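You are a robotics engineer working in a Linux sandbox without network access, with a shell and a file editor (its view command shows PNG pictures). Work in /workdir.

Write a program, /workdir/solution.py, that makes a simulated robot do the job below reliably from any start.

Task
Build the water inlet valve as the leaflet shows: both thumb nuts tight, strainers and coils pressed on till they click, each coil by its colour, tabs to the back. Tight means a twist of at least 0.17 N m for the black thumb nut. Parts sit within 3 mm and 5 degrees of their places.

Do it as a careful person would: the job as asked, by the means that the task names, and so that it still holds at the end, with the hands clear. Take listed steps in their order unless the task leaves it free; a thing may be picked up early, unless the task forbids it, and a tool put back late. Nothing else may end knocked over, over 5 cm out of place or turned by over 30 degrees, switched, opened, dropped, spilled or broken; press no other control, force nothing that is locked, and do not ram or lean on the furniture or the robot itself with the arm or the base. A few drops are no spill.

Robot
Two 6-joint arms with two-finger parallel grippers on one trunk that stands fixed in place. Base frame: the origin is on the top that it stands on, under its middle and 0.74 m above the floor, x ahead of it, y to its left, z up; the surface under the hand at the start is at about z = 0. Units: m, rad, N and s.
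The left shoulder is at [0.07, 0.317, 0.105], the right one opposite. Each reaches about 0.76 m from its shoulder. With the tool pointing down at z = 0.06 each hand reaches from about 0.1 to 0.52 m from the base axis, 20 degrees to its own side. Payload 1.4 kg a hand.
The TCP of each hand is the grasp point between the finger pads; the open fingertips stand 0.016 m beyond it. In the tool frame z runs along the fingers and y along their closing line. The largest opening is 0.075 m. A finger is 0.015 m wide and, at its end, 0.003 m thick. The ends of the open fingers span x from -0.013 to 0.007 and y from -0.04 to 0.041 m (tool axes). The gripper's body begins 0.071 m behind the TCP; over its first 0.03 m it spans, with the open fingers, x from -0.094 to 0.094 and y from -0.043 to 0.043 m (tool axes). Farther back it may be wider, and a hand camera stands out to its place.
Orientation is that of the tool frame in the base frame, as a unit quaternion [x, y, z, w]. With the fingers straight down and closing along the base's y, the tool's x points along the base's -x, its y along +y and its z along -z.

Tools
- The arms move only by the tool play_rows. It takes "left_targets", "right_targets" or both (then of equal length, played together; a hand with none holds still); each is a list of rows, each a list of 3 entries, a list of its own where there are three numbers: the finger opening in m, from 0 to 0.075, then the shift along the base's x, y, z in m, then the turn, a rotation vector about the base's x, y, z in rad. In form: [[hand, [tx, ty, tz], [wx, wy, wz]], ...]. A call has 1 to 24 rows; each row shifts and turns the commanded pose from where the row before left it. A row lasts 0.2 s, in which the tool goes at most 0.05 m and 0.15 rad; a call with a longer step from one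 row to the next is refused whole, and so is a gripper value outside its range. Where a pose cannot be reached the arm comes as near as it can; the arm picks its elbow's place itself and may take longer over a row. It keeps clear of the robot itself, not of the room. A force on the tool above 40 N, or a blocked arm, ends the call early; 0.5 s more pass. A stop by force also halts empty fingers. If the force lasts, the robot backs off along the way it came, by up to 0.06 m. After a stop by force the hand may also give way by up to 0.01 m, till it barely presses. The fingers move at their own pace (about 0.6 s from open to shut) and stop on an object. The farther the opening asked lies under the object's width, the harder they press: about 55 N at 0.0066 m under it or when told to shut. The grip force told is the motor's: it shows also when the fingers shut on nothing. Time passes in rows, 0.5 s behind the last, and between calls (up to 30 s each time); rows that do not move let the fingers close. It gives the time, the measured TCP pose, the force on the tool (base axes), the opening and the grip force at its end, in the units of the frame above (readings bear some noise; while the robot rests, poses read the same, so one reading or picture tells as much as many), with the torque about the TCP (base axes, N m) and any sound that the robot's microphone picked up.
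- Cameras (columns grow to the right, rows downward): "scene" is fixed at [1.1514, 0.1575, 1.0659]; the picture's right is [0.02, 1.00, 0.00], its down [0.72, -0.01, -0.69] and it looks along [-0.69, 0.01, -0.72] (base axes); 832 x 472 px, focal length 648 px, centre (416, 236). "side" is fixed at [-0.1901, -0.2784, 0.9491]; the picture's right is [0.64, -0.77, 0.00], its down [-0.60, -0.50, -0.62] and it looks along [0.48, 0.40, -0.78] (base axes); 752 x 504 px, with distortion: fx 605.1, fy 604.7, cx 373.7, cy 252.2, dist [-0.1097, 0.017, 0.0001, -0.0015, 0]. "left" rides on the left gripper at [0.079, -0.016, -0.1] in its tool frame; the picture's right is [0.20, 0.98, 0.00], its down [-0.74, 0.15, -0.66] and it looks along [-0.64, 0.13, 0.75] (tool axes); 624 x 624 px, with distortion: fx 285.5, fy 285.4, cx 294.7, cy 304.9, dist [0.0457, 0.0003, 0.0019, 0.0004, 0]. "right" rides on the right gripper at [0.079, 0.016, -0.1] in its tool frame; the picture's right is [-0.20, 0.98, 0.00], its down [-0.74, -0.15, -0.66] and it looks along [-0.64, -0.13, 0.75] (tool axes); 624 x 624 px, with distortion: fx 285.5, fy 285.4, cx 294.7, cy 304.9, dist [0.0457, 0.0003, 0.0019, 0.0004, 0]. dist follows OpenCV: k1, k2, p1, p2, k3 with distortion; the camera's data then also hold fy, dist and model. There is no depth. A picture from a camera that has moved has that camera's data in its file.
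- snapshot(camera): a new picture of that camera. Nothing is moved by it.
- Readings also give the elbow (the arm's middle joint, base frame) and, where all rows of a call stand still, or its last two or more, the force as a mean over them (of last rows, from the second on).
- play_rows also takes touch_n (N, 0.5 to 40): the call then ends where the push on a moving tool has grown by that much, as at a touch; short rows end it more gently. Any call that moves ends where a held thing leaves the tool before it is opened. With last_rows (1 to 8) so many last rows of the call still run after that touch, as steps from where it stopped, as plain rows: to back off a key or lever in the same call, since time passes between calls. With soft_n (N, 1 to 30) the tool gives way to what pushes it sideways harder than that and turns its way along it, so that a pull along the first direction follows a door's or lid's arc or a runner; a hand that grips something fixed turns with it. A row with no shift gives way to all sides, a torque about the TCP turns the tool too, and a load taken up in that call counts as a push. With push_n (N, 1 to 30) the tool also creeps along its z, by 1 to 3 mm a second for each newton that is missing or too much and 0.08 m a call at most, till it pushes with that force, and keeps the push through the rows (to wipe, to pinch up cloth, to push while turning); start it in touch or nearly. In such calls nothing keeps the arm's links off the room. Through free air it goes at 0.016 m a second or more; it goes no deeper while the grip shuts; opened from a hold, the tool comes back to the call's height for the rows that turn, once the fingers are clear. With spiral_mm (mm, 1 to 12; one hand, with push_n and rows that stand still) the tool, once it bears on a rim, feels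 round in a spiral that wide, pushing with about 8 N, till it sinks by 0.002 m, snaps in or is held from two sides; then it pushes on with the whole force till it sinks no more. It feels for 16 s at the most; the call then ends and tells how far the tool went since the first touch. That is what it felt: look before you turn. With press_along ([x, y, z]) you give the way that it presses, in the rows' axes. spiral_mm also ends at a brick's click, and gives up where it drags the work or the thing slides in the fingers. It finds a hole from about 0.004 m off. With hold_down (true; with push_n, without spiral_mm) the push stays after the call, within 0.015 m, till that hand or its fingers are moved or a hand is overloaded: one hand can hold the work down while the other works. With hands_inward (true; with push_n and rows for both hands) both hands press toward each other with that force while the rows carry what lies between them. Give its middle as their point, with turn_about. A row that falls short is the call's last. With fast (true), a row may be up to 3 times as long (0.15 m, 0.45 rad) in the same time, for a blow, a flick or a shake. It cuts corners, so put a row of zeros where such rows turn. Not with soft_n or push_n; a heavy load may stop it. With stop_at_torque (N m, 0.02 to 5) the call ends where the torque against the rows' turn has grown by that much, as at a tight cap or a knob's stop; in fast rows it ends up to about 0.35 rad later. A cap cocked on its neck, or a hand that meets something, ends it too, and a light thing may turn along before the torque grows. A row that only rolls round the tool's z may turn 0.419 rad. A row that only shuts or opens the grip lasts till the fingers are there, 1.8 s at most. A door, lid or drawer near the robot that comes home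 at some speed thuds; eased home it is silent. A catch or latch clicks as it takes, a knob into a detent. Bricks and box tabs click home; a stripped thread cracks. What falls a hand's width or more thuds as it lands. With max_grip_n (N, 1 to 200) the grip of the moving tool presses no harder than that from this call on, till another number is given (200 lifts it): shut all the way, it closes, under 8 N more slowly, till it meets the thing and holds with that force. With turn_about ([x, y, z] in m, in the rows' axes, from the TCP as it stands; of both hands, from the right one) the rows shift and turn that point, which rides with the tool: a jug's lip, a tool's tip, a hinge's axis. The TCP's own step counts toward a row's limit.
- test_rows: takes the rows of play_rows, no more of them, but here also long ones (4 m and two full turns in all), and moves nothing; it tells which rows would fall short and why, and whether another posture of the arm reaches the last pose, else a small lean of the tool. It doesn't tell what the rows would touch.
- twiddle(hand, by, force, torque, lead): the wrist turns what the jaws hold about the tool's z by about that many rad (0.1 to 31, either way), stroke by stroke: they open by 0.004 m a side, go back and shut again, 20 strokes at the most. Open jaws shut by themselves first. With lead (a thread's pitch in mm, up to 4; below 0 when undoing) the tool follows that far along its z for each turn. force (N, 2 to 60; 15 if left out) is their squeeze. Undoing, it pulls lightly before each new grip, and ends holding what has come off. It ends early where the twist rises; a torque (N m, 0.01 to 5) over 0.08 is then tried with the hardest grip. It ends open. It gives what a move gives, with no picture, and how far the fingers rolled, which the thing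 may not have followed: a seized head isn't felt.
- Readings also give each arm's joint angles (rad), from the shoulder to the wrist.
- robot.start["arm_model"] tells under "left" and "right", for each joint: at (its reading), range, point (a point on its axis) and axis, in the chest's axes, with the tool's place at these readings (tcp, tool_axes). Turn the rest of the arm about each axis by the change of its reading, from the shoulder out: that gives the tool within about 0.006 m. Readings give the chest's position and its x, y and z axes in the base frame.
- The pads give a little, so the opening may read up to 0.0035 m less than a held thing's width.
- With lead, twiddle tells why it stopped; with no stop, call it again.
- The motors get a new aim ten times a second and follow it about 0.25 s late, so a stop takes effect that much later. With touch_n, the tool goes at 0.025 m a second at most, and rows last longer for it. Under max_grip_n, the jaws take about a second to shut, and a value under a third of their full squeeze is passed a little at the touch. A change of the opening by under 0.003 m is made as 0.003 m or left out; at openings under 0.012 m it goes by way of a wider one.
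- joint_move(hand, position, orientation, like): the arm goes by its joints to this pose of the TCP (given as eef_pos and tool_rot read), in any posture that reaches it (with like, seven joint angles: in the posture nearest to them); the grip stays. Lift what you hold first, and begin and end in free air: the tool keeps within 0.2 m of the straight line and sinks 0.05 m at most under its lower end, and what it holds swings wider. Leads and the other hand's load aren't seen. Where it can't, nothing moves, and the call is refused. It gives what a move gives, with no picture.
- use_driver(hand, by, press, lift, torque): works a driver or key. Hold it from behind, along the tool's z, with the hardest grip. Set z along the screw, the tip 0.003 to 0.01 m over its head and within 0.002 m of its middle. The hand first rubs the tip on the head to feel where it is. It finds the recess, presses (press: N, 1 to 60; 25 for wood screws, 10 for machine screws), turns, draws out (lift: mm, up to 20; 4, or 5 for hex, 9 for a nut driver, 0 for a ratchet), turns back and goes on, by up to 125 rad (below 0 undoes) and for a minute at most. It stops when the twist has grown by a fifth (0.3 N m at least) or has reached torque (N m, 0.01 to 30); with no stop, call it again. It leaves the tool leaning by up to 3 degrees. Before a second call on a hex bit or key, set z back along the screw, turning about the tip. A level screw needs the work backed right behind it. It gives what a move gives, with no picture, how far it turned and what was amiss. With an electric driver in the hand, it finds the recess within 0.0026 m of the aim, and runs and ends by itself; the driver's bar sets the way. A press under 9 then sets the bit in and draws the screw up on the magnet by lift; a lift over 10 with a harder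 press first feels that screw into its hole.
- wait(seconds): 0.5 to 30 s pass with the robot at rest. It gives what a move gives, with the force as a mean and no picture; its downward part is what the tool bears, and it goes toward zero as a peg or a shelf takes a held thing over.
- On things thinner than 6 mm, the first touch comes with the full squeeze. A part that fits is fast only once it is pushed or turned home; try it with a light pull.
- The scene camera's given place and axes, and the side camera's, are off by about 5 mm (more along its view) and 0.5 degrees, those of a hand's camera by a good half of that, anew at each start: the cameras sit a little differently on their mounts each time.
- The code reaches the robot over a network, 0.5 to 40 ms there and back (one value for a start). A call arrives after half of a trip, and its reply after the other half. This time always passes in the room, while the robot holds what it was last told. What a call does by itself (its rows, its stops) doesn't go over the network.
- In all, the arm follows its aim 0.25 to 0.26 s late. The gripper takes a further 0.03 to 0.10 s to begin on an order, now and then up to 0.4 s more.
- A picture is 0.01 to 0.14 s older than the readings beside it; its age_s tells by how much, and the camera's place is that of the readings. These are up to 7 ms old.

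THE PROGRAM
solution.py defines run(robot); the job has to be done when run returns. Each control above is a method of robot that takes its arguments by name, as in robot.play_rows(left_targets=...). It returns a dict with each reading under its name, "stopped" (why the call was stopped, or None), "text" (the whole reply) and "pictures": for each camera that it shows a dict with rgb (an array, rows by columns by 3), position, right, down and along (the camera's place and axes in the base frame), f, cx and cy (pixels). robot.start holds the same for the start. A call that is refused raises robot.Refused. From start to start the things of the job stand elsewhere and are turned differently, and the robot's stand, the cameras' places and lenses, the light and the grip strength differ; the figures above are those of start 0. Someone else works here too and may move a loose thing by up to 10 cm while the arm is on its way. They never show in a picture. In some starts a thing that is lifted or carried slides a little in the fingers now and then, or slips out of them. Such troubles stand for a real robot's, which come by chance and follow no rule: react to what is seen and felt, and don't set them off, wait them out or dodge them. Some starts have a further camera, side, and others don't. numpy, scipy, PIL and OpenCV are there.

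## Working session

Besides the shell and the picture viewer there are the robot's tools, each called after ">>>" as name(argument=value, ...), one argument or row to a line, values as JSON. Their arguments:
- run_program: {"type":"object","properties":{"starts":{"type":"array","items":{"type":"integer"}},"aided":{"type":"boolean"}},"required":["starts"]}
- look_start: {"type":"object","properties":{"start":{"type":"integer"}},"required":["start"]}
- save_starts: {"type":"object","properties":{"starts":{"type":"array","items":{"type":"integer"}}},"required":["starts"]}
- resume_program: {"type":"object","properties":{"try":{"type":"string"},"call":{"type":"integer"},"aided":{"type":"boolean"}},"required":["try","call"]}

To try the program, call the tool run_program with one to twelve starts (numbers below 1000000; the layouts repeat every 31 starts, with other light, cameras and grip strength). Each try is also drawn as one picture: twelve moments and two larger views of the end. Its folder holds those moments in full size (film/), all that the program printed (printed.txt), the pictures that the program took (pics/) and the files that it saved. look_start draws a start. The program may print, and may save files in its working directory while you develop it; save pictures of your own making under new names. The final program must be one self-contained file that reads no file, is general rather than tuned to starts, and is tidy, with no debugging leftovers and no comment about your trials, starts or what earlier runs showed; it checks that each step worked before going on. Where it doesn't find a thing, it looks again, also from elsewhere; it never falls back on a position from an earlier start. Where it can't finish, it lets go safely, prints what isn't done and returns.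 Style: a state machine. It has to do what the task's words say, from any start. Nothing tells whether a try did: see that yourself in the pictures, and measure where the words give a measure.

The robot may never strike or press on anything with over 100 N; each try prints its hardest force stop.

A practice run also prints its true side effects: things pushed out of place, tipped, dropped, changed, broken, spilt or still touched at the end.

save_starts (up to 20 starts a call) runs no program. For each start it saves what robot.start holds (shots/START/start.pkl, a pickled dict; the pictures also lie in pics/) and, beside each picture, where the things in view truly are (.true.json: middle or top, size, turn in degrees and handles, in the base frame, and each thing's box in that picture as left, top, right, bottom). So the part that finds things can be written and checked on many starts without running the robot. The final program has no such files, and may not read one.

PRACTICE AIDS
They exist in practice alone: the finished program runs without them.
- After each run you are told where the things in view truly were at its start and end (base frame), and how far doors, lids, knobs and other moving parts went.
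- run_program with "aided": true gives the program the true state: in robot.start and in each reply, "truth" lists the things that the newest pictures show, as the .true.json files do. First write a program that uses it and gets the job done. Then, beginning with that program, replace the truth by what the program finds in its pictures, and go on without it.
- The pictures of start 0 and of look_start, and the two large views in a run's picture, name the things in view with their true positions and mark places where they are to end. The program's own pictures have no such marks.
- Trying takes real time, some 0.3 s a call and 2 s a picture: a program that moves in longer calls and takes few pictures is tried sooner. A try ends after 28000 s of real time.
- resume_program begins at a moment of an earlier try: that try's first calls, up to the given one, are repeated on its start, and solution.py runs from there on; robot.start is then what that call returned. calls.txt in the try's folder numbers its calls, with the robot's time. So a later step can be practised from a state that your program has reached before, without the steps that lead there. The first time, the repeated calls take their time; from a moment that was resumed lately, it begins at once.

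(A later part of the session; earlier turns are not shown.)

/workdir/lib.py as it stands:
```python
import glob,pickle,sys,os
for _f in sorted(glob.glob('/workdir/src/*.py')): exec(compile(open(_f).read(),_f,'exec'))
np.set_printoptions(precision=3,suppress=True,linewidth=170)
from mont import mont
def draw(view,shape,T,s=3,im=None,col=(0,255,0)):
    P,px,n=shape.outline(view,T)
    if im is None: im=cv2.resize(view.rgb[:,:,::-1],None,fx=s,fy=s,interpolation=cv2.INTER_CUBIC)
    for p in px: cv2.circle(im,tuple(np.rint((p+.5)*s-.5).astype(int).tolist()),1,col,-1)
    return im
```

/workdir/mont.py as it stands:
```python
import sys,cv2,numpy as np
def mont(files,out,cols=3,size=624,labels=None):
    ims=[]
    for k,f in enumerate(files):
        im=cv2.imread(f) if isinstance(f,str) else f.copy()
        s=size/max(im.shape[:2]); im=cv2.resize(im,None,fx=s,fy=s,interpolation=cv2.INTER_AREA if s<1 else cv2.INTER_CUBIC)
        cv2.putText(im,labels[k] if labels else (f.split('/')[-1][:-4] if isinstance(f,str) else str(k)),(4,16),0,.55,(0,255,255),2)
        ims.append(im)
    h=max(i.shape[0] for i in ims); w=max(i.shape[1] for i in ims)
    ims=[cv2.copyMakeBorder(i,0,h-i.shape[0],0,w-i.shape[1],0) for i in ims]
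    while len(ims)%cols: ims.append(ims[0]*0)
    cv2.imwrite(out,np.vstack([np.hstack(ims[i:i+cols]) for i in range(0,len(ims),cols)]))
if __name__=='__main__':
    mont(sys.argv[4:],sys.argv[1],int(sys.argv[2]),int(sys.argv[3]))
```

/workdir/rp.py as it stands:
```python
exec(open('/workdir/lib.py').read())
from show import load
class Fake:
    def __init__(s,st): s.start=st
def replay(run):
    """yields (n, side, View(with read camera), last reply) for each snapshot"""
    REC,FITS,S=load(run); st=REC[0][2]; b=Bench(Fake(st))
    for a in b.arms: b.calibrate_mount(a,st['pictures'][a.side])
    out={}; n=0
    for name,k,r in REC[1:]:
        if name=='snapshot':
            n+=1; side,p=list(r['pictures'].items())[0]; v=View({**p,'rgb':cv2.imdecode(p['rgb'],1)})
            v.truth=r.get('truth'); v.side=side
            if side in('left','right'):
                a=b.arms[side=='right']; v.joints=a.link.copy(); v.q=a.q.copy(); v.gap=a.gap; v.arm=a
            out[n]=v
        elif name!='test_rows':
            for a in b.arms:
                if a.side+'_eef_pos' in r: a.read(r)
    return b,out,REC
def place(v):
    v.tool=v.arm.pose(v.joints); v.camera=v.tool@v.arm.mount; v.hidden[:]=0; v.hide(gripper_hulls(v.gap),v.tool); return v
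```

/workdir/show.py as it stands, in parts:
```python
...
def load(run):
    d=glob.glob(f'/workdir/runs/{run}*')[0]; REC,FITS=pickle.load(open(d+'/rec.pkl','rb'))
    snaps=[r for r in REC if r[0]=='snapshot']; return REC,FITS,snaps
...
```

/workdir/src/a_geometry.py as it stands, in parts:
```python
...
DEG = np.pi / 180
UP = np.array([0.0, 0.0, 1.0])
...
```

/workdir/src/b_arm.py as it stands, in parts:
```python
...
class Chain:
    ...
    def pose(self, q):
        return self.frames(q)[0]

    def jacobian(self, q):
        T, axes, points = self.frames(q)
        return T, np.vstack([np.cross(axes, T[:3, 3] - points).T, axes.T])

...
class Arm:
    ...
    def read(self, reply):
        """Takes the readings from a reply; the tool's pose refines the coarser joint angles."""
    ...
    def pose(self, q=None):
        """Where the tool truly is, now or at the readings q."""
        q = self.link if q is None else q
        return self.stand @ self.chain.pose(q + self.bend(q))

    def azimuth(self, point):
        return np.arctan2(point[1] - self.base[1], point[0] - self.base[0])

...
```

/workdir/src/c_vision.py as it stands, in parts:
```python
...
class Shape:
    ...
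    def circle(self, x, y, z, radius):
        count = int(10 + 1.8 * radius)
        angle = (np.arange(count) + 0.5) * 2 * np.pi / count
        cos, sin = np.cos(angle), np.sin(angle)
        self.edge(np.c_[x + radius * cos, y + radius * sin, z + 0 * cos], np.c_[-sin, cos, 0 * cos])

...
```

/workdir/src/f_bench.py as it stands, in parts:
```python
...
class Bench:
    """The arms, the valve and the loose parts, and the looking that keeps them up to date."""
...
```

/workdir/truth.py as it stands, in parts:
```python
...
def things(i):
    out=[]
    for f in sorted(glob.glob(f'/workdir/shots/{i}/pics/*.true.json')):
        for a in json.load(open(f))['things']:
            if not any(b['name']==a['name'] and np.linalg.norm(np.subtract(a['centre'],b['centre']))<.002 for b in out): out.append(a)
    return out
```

```bash
cd /workdir && grep -v settle runs/015_start23/log.txt | cut -c1-250
```

```text
lowered foot [-0.82  1.57 -7.37] gap 0.0233 49.9 F [2.1 2.6 4.2] T [-0.04, 0.16, 0.02] a -17.3 lag [-0.01  0.1   0.32 -0.38  0.35  0.63] t 760.4
   truth black thumb nut [87.8  13.89 66.  ] yaw 1 tilt 0
every row is in reach
stroke 0 foot [ 0.27  2.28 -7.3 ] gap 0.0233 49.7 F [6.8 3.4 3.8] T [0.02, 0.0, 0.08] a 89.9 lag [-0.01 -0.43  0.81 -0.04  0.08  1.49] t 766.9
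stroke 1 foot [ 0.25  2.22 -7.83] gap 0.0233 50.1 F [6.7 4.2 2.6] T [0.01, -0.29, 0.05] a 89.1 lag [-0.17 -0.84  1.36 -0.45 -0.26  2.08] t 787.1
stroke 2 foot [ 1.35  0.41 -8.22] gap 0.0232 50.1 F [6.3 3.  3.8] T [-0.11, -0.01, 0.05] a 89.7 lag [ 0.01 -0.53  0.86 -0.   -0.54  1.7 ] t 805.3
stroke 3 foot [  0.6    0.79 -10.21] gap 0.0232 49.7 F [7.3 3.9 2.4] T [-0.01, 0.07, 0.07] a 88.8 lag [-0.03 -1.17  1.32 -0.35 -0.41  2.55] t 823.0
stroke 4 foot [ 0.54  0.92 -8.09] gap 0.0232 49.9 F [7.8 3.2 2.7] T [0.05, 0.04, 0.08] a 88.4 lag [-0.   -1.02  1.56 -0.58 -0.28  3.  ] t 839.7
stroke 5 foot [ 0.43  1.06 -9.87] gap 0.0232 49.5 F [5.8 2.8 1.7] T [0.16, -0.26, 0.06] a 89.7 lag [ 0.07 -0.96  1.04 -0.24 -0.12  1.8 ] t 857.9
stroke 6 foot [ 0.14  1.61 -9.92] gap 0.0233 49.7 F [8.2 3.7 2.9] T [-0.11, 0.18, 0.08] a 88.9 lag [-0.01 -0.9   0.94 -0.01 -0.07  2.49] t 877.1
stroke 7 foot [ 0.23  1.12 -8.83] gap 0.0232 50.0 F [7.  2.7 4. ] T [0.01, -0.06, 0.1] a 89.5 lag [ 0.08 -0.79  1.02 -0.25 -0.05  1.99] t 894.1
stroke 8 foot [ 0.1   1.55 -8.07] gap 0.0232 49.9 F [6.6 2.8 2.8] T [0.06, -0.11, 0.07] a 88.2 lag [ 0.02 -0.67  1.01 -0.04 -0.01  3.2 ] t 909.5
stroke 9 foot [ 0.14  1.21 -7.97] gap 0.0232 50.1 F [7.6 3.5 3.7] T [0.02, -0.01, 0.07] a 89.6 lag [ 0.08 -0.74  1.13 -0.41 -0.01  1.92] t 928.5
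stroke 10 foot [-0.05  1.45 -8.93] gap 0.0232 50.2 F [6.3 2.  2.8] T [0.17, -0.18, 0.05] a 88.6 lag [ 0.08 -0.89  1.12 -0.21  0.11  2.9 ] t 945.9
stroke 11 foot [-0.1   1.38 -9.34] gap 0.0232 50.5 F [6.2 2.7 2. ] T [0.21, -0.28, 0.09] a 88.3 lag [ 0.08 -1.24  1.53 -0.58  0.1   3.13] t 963.2
   [81 t=976.8] play_rows {'stop_at_torque': 0.1} stopped in row 10 (right hand): the torque grew by the amount asked; the commanded pose is now the measured one ['stopped in row 10 (right hand): the torque grew by the amount asked; the commanded pos
stroke 12 foot [-1.78  2.46 -8.65] gap 0.0232 49.4 F [-2.5 -0.5 -0.8] T [-0.18, -0.26, -0.17] a -21.9 lag [0. 0. 0. 0. 0. 0.] t 976.8
   truth black thumb nut [87.8  13.89 61.  ] yaw 2 tilt 0
twist 4 foot [-0.71  0.29 -7.69] gap 0.0238 49.8 F [-1.1 -2.5  0.3] T [-0.09, 0.28, 0.14] a -93.7 lag [ 0.11  1.04 -1.26  0.6   0.8   4.13] t 986.1
twist 8 foot [-0.85  0.16 -7.71] gap 0.0238 50.0 F [-4.5 -4.4  0.1] T [-0.2, 0.38, 0.2] a -90.6 lag [ 0.07  1.39 -1.78  0.92  0.75  4.97] t 987.1
   truth black thumb nut [87.8  13.89 61.  ] yaw 0 tilt 0
twist 12 foot [-0.9   0.26 -7.64] gap 0.0238 50.3 F [-6.3 -5.4 -0.3] T [-0.13, 0.34, 0.27] a -86.6 lag [ 0.03  1.62 -2.13  1.27  0.66  4.91] t 988.1
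twist 16 foot [-0.67  0.21 -7.72] gap 0.0238 50.3 F [-6.5 -6.7 -1.3] T [0.09, -0.01, 0.31] a -82.8 lag [-0.03  1.66 -2.25  1.39  0.43  4.99] t 989.1
   truth black thumb nut [87.8  13.89 61.  ] yaw -8 tilt 0
twist 20 foot [-0.81  0.29 -7.8 ] gap 0.0238 49.9 F [-6.  -5.5 -1.9] T [0.08, 0.08, 0.36] a -79.1 lag [-0.16  1.47 -2.04  1.15  0.24  5.13] t 990.1
twist 24 foot [-0.71  0.34 -7.77] gap 0.0238 49.8 F [-7.4 -5.9 -1.7] T [0.09, -0.04, 0.39] a -75.5 lag [-0.32  1.14 -1.62  0.71 -0.03  5.38] t 991.1
   truth black thumb nut [87.8  13.89 61.  ] yaw -14 tilt 0
twist 28 foot [-1.19  1.23 -7.86] gap 0.0238 50.3 F [-7.7 -5.2 -2. ] T [0.14, -0.14, 0.43] a -71.9 lag [-0.38  1.07 -1.55  0.65 -0.05  5.56] t 992.1
twist 32 foot [-1.38  1.53 -7.93] gap 0.0238 50.0 F [-7.8 -5.9 -1.8] T [0.05, 0.12, 0.43] a -68.2 lag [-0.47  1.06 -1.57  0.68 -0.18  5.64] t 993.1
   truth black thumb nut [87.8  13.89 61.  ] yaw -21 tilt 0
twist 36 foot [-1.33  1.67 -7.89] gap 0.0238 50.0 F [-7.5 -5.7 -0.9] T [-0.04, 0.05, 0.35] a -64.3 lag [-0.53  0.86 -1.28  0.44 -0.11  5.7 ] t 994.1
twist 40 foot [-1.18  2.19 -7.98] gap 0.0234 49.8 F [-7.7 -4.9 -0.3] T [-0.03, 0.0, 0.28] a -59.6 lag [-0.56  0.86 -1.28  0.67 -0.15  4.98] t 995.0
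   truth black thumb nut [87.8  13.89 61.  ] yaw -22 tilt 0
twist 44 foot [-0.96  2.04 -8.01] gap 0.0232 49.8 F [-6.5 -5.1 -1.7] T [-0.07, 0.14, 0.36] a -55.8 lag [-0.57  0.88 -1.32  0.74 -0.08  5.17] t 996.1
twist 48 foot [-1.04  1.78 -7.98] gap 0.0232 50.2 F [-7.4 -5.5 -1.2] T [-0.01, 0.03, 0.48] a -52.8 lag [-0.65  1.15 -1.73  0.98 -0.09  6.09] t 997.0
   truth black thumb nut [87.8  13.89 61.  ] yaw -24 tilt 0
twist 52 foot [-0.95  1.86 -8.04] gap 0.0232 49.9 F [-7.1 -4.2 -1.8] T [-0.11, 0.09, 0.52] a -48.9 lag [-0.69  0.77 -1.17  0.53 -0.12  6.2 ] t 998.0
twist 56 foot [-0.89  1.76 -7.97] gap 0.0232 50.0 F [-7.8 -5.4 -1.5] T [-0.09, 0.09, 0.58] a -45.2 lag [-0.72  0.99 -1.48  0.83 -0.07  6.44] t 999.0
   truth black thumb nut [87.8  13.89 61.  ] yaw -31 tilt 0
twist 60 foot [-0.87  1.69 -7.72] gap 0.0232 50.0 F [-8.6 -5.8 -1.2] T [0.01, -0.07, 0.6] a -41.5 lag [-0.74  1.17 -1.69  1.03  0.03  6.71] t 1000.0
twist 64 foot [-0.9   1.81 -7.82] gap 0.0232 50.4 F [-8.1 -5.2 -1.7] T [-0.09, 0.07, 0.62] a -37.7 lag [-0.79  1.18 -1.71  1.12 -0.01  6.83] t 1001.0
   truth black thumb nut [87.8  13.89 61.  ] yaw -37 tilt 0
twist 68 foot [-1.09  2.01 -7.87] gap 0.0232 50.5 F [-8.3 -4.6 -1.1] T [0.0, -0.05, 0.63] a -33.8 lag [-0.87  0.79 -1.14  0.65 -0.13  6.92] t 1002.0
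twist 72 foot [-1.02  1.8  -7.79] gap 0.0233 50.1 F [-7.6 -5.1 -2. ] T [-0.08, 0.05, 0.71] a -30.0 lag [-0.88  0.99 -1.43  0.95 -0.09  7.1 ] t 1003.0
   truth black thumb nut [87.8  13.89 61.  ] yaw -43 tilt 0
twist 76 foot [-0.88  1.84 -7.83] gap 0.0234 49.9 F [-9.  -5.8 -2.5] T [0.0, -0.05, 0.74] a -26.2 lag [-0.9   0.65 -0.92  0.59 -0.12  7.24] t 1004.0
twist 80 foot [-0.88  1.62 -7.94] gap 0.0235 50.0 F [-6.6 -4.3 -0.2] T [-0.04, 0.13, 0.71] a -22.2 lag [-0.9   0.79 -1.13  0.84 -0.08  7.3 ] t 1005.0
   truth black thumb nut [87.8  13.89 61.  ] yaw -48 tilt 0
twist 84 foot [-0.99  1.58 -7.87] gap 0.0238 49.8 F [-8.2 -5.2 -1.7] T [0.1, 0.01, 0.6] a -17.6 lag [-0.86  0.51 -0.69  0.52 -0.15  6.74] t 1006.0
twist 88 foot [-1.16  0.97 -8.  ] gap 0.0238 50.1 F [-5.1 -2.4  0.5] T [0.01, 0.02, 0.53] a -13.1 lag [-0.76  0.59 -0.85  0.66 -0.07  6.3 ] t 1006.9
   truth black thumb nut [87.8  13.89 61.  ] yaw -50 tilt 0
twist 92 foot [-1.65  0.74 -7.8 ] gap 0.0238 49.8 F [-7.4 -3.7 -0.9] T [-0.01, -0.05, 0.41] a -8.4 lag [-0.7   0.65 -0.89  0.67 -0.08  5.69] t 1008.1
twist 96 foot [-2.24  0.36 -7.83] gap 0.0235 49.8 F [-9.9 -5.4 -2.4] T [0.09, -0.02, 0.3] a -3.7 lag [-0.63  0.6  -0.84  0.55 -0.11  5.06] t 1009.1
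   truth black thumb nut [87.8  13.89 61.  ] yaw -50 tilt 0
twist 100 foot [-2.31  0.35 -7.94] gap 0.0233 50.1 F [-8.1 -3.8 -0.9] T [0.06, -0.07, 0.29] a 0.5 lag [-0.61  0.53 -0.75  0.52 -0.1   4.89] t 1010.1
calls 125 pictures 14 t 1010.1 cpu 2.203843964
```

```bash
cd /workdir && cat > t27.py <<'E'
exec(open('rp.py').read())
REC,F,S=load('012_start23'); b=Bench(Fake(REC[0][2])); a=b.arms[1]; a.offset=np.array([0,-.32,-1.08,-2.69,.08,-.8])*DEG
for i,(n,k,r) in enumerate(REC[1:],1):
    if n in('snapshot','test_rows'): continue
    q0,l0,T0=a.q,a.link,a.pose(); a.read(r)
    T=k.get('right_targets',[])
    if len(T)==6 and T[0][0]==0 and abs(np.linalg.norm(T[1][1])-np.linalg.norm(T[3][1]))<2e-5 and np.linalg.norm(T[5][1])<1e-9:
        d=(a.pose()-T0)[:3,3]*1e3; az=a.azimuth(T0[:3,3]); rad=np.array([np.cos(az),np.sin(az),0]); J=a.chain.jacobian(a.q+a.offset)[1]
        print(i,'dq',np.round((a.q-q0)/DEG,2),'rad %.2f tan %.2f z %.2f'%(d@rad,d@np.cross(UP,rad),d[2]),'J2 only rad %.2f'%(J[:3,1]@rad*(a.q-q0)[1]*1e3),'F',a.force,'q6 %.2f'%a.q[5])
E
python t27.py
```

```text
56 dq [ 0.14  0.92 -0.05  0.11  0.12 -0.01] rad -0.85 tan -0.01 z -4.79 J2 only rad -0.63 F [-3.  -3.5  0.6] q6 -0.17
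118 dq [-0.02  1.11 -0.03  0.01  0.09 -0.  ] rad -0.66 tan -0.02 z -6.20 J2 only rad -0.77 F [-4.3 -4.6  0.4] q6 -0.28
169 dq [ 0.01  0.69 -0.1   0.06  0.04  0.01] rad -0.22 tan -0.11 z -3.72 J2 only rad -0.46 F [-3.8 -2.7  0.8] q6 -0.40
227 dq [ 0.05  0.77 -0.16  0.25  0.07  0.03] rad -0.53 tan -0.00 z -3.42 J2 only rad -0.26 F [-5.2 -6.8  0.8] q6 -0.16
236 dq [ 0.05  0.65 -0.14  0.21  0.08  0.09] rad -0.45 tan -0.25 z -2.89 J2 only rad -0.21 F [-4.5 -6.3  0.7] q6 -0.16
300 dq [-0.08  0.77 -0.1   0.06  0.02  0.06] rad -0.06 tan -0.00 z -3.97 J2 only rad -0.27 F [-2.2 -3.3  0.9] q6 -0.27
309 dq [-0.02  0.94 -0.13 -0.01 -0.01  0.1 ] rad 0.29 tan 0.01 z -4.94 J2 only rad -0.36 F [-2.1 -2.6  1.1] q6 -0.27
370 dq [ 0.03  0.91 -0.11  0.13  0.03  0.02] rad -0.41 tan -0.11 z -4.98 J2 only rad -0.34 F [-2.7 -2.3  0.7] q6 -0.38
401 dq [ 0.07  1.43 -0.08  0.09 -0.2   0.08] rad -0.30 tan 0.53 z -7.87 J2 only rad -0.30 F [-1.3  0.1 -0.1] q6 -1.76
463 dq [ 0.03  0.15 -0.13  0.13  0.15  0.02] rad 0.02 tan 0.09 z -0.24 J2 only rad -0.03 F [-3.3 -5.8  3.1] q6 -0.04
500 dq [ 0.02  0.74 -0.07  0.06  0.    0.07] rad -0.19 tan -0.00 z -4.43 J2 only rad -0.20 F [-4.3 -1.8 -0.2] q6 -0.48
553 dq [ 0.1   0.02  1.81 -2.91 -0.12 -0.02] rad 2.95 tan -0.39 z -8.34 J2 only rad -0.01 F [0.5 1.1 0.3] q6 1.14
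562 dq [ 0.01  0.89 -0.04  0.04  0.09  0.07] rad -0.63 tan -0.16 z -4.22 J2 only rad -0.67 F [-2.  -0.8  0.7] q6 1.14
613 dq [-0.    0.37  1.73 -2.98 -0.07 -0.02] rad 3.61 tan -0.44 z -9.91 J2 only rad -0.21 F [-0.7 -0.6  0.1] q6 1.01
629 dq [-0.    1.33 -0.09  0.06  0.02  0.02] rad -0.79 tan 0.03 z -6.54 J2 only rad -1.04 F [-3.  -1.4  1.2] q6 1.01
665 dq [ 0.03  0.8  -0.04  0.01  0.1   0.07] rad 0.24 tan -0.07 z -4.23 J2 only rad 0.11 F [-1.6 -0.9  0.6] q6 -0.16
704 dq [ 0.02  0.63 -0.15  0.13  0.02  0.01] rad 0.15 tan 0.00 z -2.92 J2 only rad 0.11 F [-1.2  1.2  2.1] q6 -0.28
718 dq [ 0.    1.47 -0.1   0.13  0.1   0.1 ] rad 0.10 tan 0.00 z -7.87 J2 only rad 0.18 F [-1.9 -0.3  1. ] q6 -0.27
756 dq [ 0.11  0.42 -0.09  0.1   0.07  0.08] rad 0.02 tan 0.09 z -2.13 J2 only rad 0.09 F [-3.  -3.   1.2] q6 -0.39
768 dq [ 0.01  0.73 -0.12  0.02  0.06  0.  ] rad 0.53 tan 0.02 z -3.93 J2 only rad 0.14 F [-0.9 -0.5  1.4] q6 -0.40
```

```bash
cd /workdir && python - <<'E'
from show import *
import collections
for run in('012_start23','012_start11'):
    REC,F,S=load(run); C=collections.defaultdict(collections.Counter)
    for n,k,r in REC:
        if n=='snapshot':
            for t in r.get('truth',[]):
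                if t.get('tilt',0)<2: C[t['name'],tuple(t['size'])][tuple(t.get('foot_top_z',()))]+=1
    for k,v in C.items(): print(k,dict(v))
    print([t for t in S[5][2]['truth'] if t['name']=='valve body'], {k for s in S for t in s[2]['truth'] for k in t})
E
python show.py 012_start23 45,46,48,49,104,105,127,139 3.5 235,200,355,320
```

```text
('valve body', (0.22, 0.108, 0.065)) {(0.0, 0.065): 101}
('diaphragm', (0.029, 0.029, 0.014)) {(0.0, 0.014): 22, (0.004, 0.018): 40, (0.022, 0.036): 2, (0.05, 0.065): 1, (0.043, 0.058): 1, (0.033, 0.047): 224, (0.023, 0.037): 1, (0.024, 0.038): 1, (0.021, 0.035): 1, (0.053, 0.067): 1, (0.044, 0.058): 2, (0.026, 0.04): 1, (0.023, 0.038): 1, (0.055, 0.069): 1, (0.033, 0.048): 4}
('guide tube', (0.029, 0.029, 0.046)) {(0.004, 0.05): 154, (0.024, 0.07): 1, (0.025, 0.072): 1, (0.0, 0.046): 7, (0.02, 0.066): 1, (0.053, 0.1): 2, (0.046, 0.092): 2, (0.043, 0.089): 4, (0.045, 0.091): 1, (0.037, 0.083): 100, (0.025, 0.071): 2, (0.026, 0.073): 1, (0.019, 0.066): 1, (0.046, 0.093): 1, (0.027, 0.073): 1, (0.019, 0.065): 1, (0.054, 0.1): 1, (0.047, 0.094): 1}
('clamp plate', (0.204, 0.038, 0.004)) {(0.016, 0.02): 75, (0.033, 0.038): 1, (0.082, 0.091): 1, (0.065, 0.07): 2, (0.051, 0.055): 10}
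('black thumb nut', (0.025, 0.025, 0.013)) {(0.004, 0.017): 170, (0.023, 0.037): 1, (0.07, 0.083): 1, (0.069, 0.083): 2, (0.021, 0.035): 1, (0.076, 0.09): 1, (0.065, 0.078): 1, (0.059, 0.072): 8}
('strainer', (0.025, 0.025, 0.018)) {(0.004, 0.022): 198, (0.022, 0.041): 1, (0.025, 0.044): 1, (0.0, 0.018): 2}
('red coil', (0.032, 0.039, 0.029)) {(0.004, 0.033): 101}
('white coil', (0.032, 0.039, 0.029)) {(0.004, 0.033): 101}
('blue coil', (0.032, 0.039, 0.029)) {(0.004, 0.033): 101}
('seal tray', (0.26, 0.27, 0.014)) {(0.0, 0.014): 66}
('coil tray', (0.26, 0.27, 0.016)) {(0.0, 0.016): 24}
('valve leaflet', (0.42, 0.193, 0.265)) {(0.0, 0.265): 11}
[{'name': 'valve body', 'centre': [0.29, -0.073, 0.033], 'size': [0.22, 0.108, 0.065], 'yaw': -26.0, 'tilt': 0, 'foot_top_z': [0.0, 0.065]}] {'yaw', 'centre', 'size', 'name', 'tilt', 'foot_top_z'}
('valve body', (0.22, 0.108, 0.065)) {(0.0, 0.065): 24}
('diaphragm', (0.029, 0.029, 0.014)) {(0.004, 0.018): 54, (0.026, 0.04): 2, (0.044, 0.058): 1, (0.033, 0.047): 12}
('guide tube', (0.029, 0.029, 0.046)) {(0.004, 0.05): 72}
('clamp plate', (0.204, 0.038, 0.004)) {(0.016, 0.02): 24}
('black thumb nut', (0.025, 0.025, 0.013)) {(0.004, 0.017): 48}
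('strainer', (0.025, 0.025, 0.018)) {(0.004, 0.022): 48}
('red coil', (0.032, 0.039, 0.029)) {(0.004, 0.033): 24}
('white coil', (0.032, 0.039, 0.029)) {(0.004, 0.033): 24}
('blue coil', (0.032, 0.039, 0.029)) {(0.004, 0.033): 24}
('valve leaflet', (0.42, 0.193, 0.265)) {(0.0, 0.265): 1}
('seal tray', (0.26, 0.27, 0.014)) {(0.0, 0.014): 22}
('coil tray', (0.26, 0.27, 0.016)) {(0.0, 0.016): 1}
[{'name': 'valve body', 'centre': [0.241, 0.197, 0.033], 'size': [0.22, 0.108, 0.065], 'yaw': 24.0, 'tilt': 0, 'foot_top_z': [0.0, 0.065]}] {'yaw', 'centre', 'size', 'name', 'tilt', 'foot_top_z'}
```

View /workdir/v/s.png

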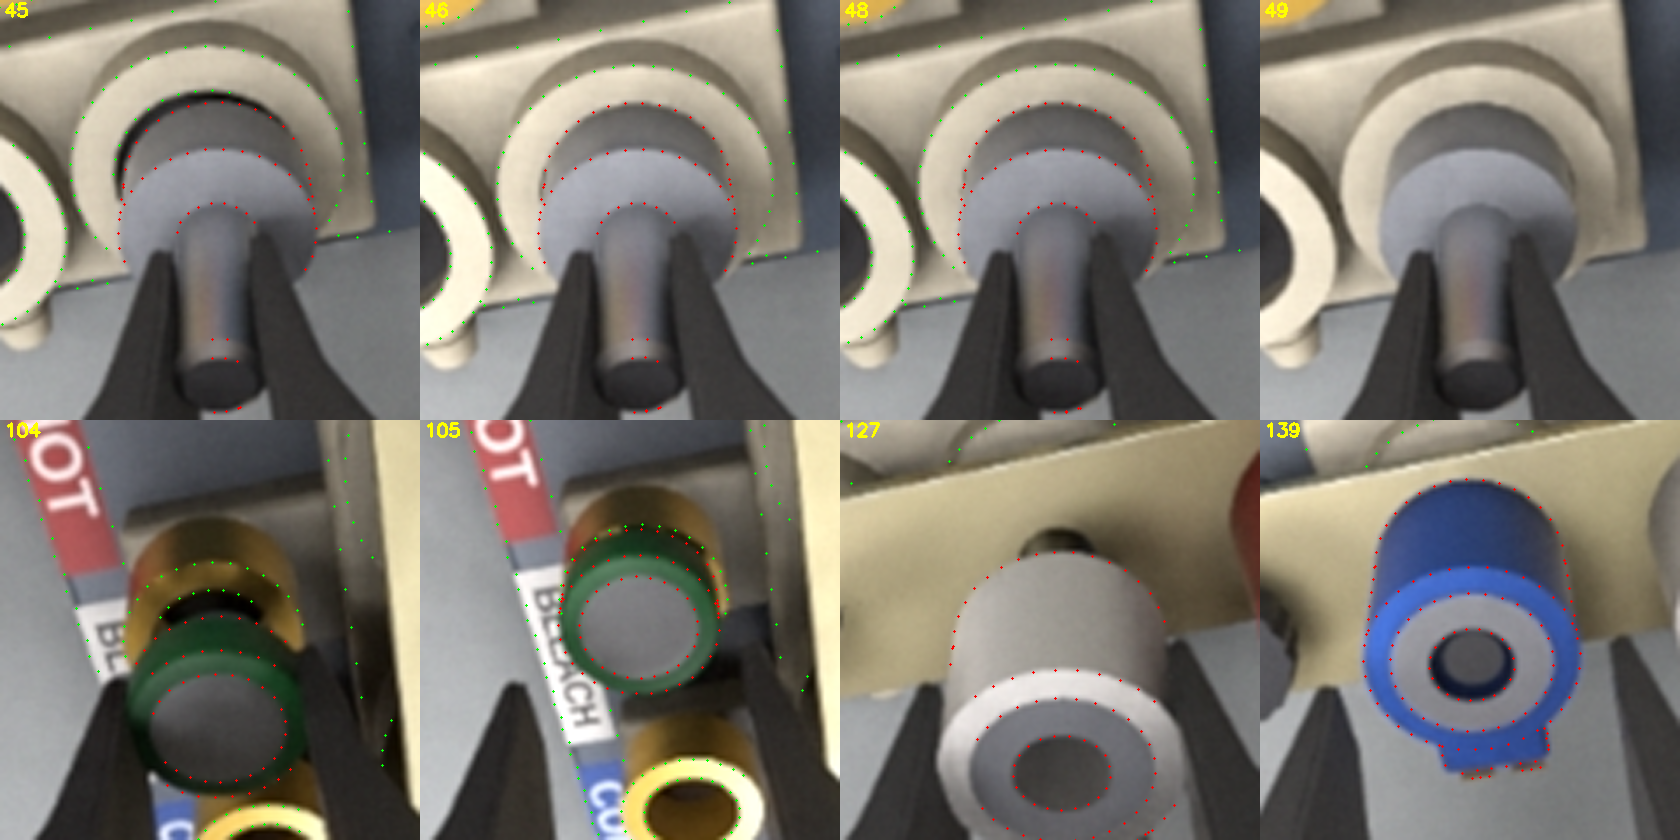

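```bash
cd /workdir && cat truth.py; cat > t28.py <<'E'
from truth import things
import numpy as np,cv2
im=np.full((760,1400,3),255,np.uint8)
P=lambda x,y:(int(700-y*1000),int(660-x*1000))
col={'diaphragm':(0,0,0),'guide tube':(150,100,100),'black thumb nut':(0,120,255),'strainer':(0,160,0),'red coil':(0,0,255),'white coil':(170,170,170),'blue coil':(255,0,0),'clamp plate':(0,200,200),'valve body':(200,0,200)}
yaws=set(); L=[]
for i in range(31):
    for t in things(i):
        c=t['centre']; n=t['name']
        if n in('valve leaflet','seal tray','coil tray','valve body','clamp plate'):
            a=np.radians(t['yaw']); R=np.array([[np.cos(a),-np.sin(a)],[np.sin(a),np.cos(a)]]); s=np.array(t['size'][:2])/2
            pts=np.array([P(*(c[:2]+R@(s*k))) for k in((1,1),(1,-1),(-1,-1),(-1,1))]); cv2.polylines(im,[pts],True,col.get(n,(200,220,240) if 'tray' in n else (100,100,100)),1)
            if 'tray' in n: yaws.add(t['yaw'])
        elif n in col: cv2.circle(im,P(*c[:2]),4,col[n],-1)
        else: L.append(n)
for y in(.3,-.3,0): cv2.circle(im,P(.06 if y else 0,y),30,(0,0,0),2)
for x in np.arange(0,.7,.1): cv2.putText(im,'%.1f'%x,P(x,.69),0,.5,(0,0,0))
cv2.imwrite('v/s.png',im); print(yaws,set(L))
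E
python t28.py
```

```text
import json,glob,pickle,numpy as np
def things(i):
    out=[]
    for f in sorted(glob.glob(f'/workdir/shots/{i}/pics/*.true.json')):
        for a in json.load(open(f))['things']:
            if not any(b['name']==a['name'] and np.linalg.norm(np.subtract(a['centre'],b['centre']))<.002 for b in out): out.append(a)
    return out
{-88.0, -90.0} set()
```

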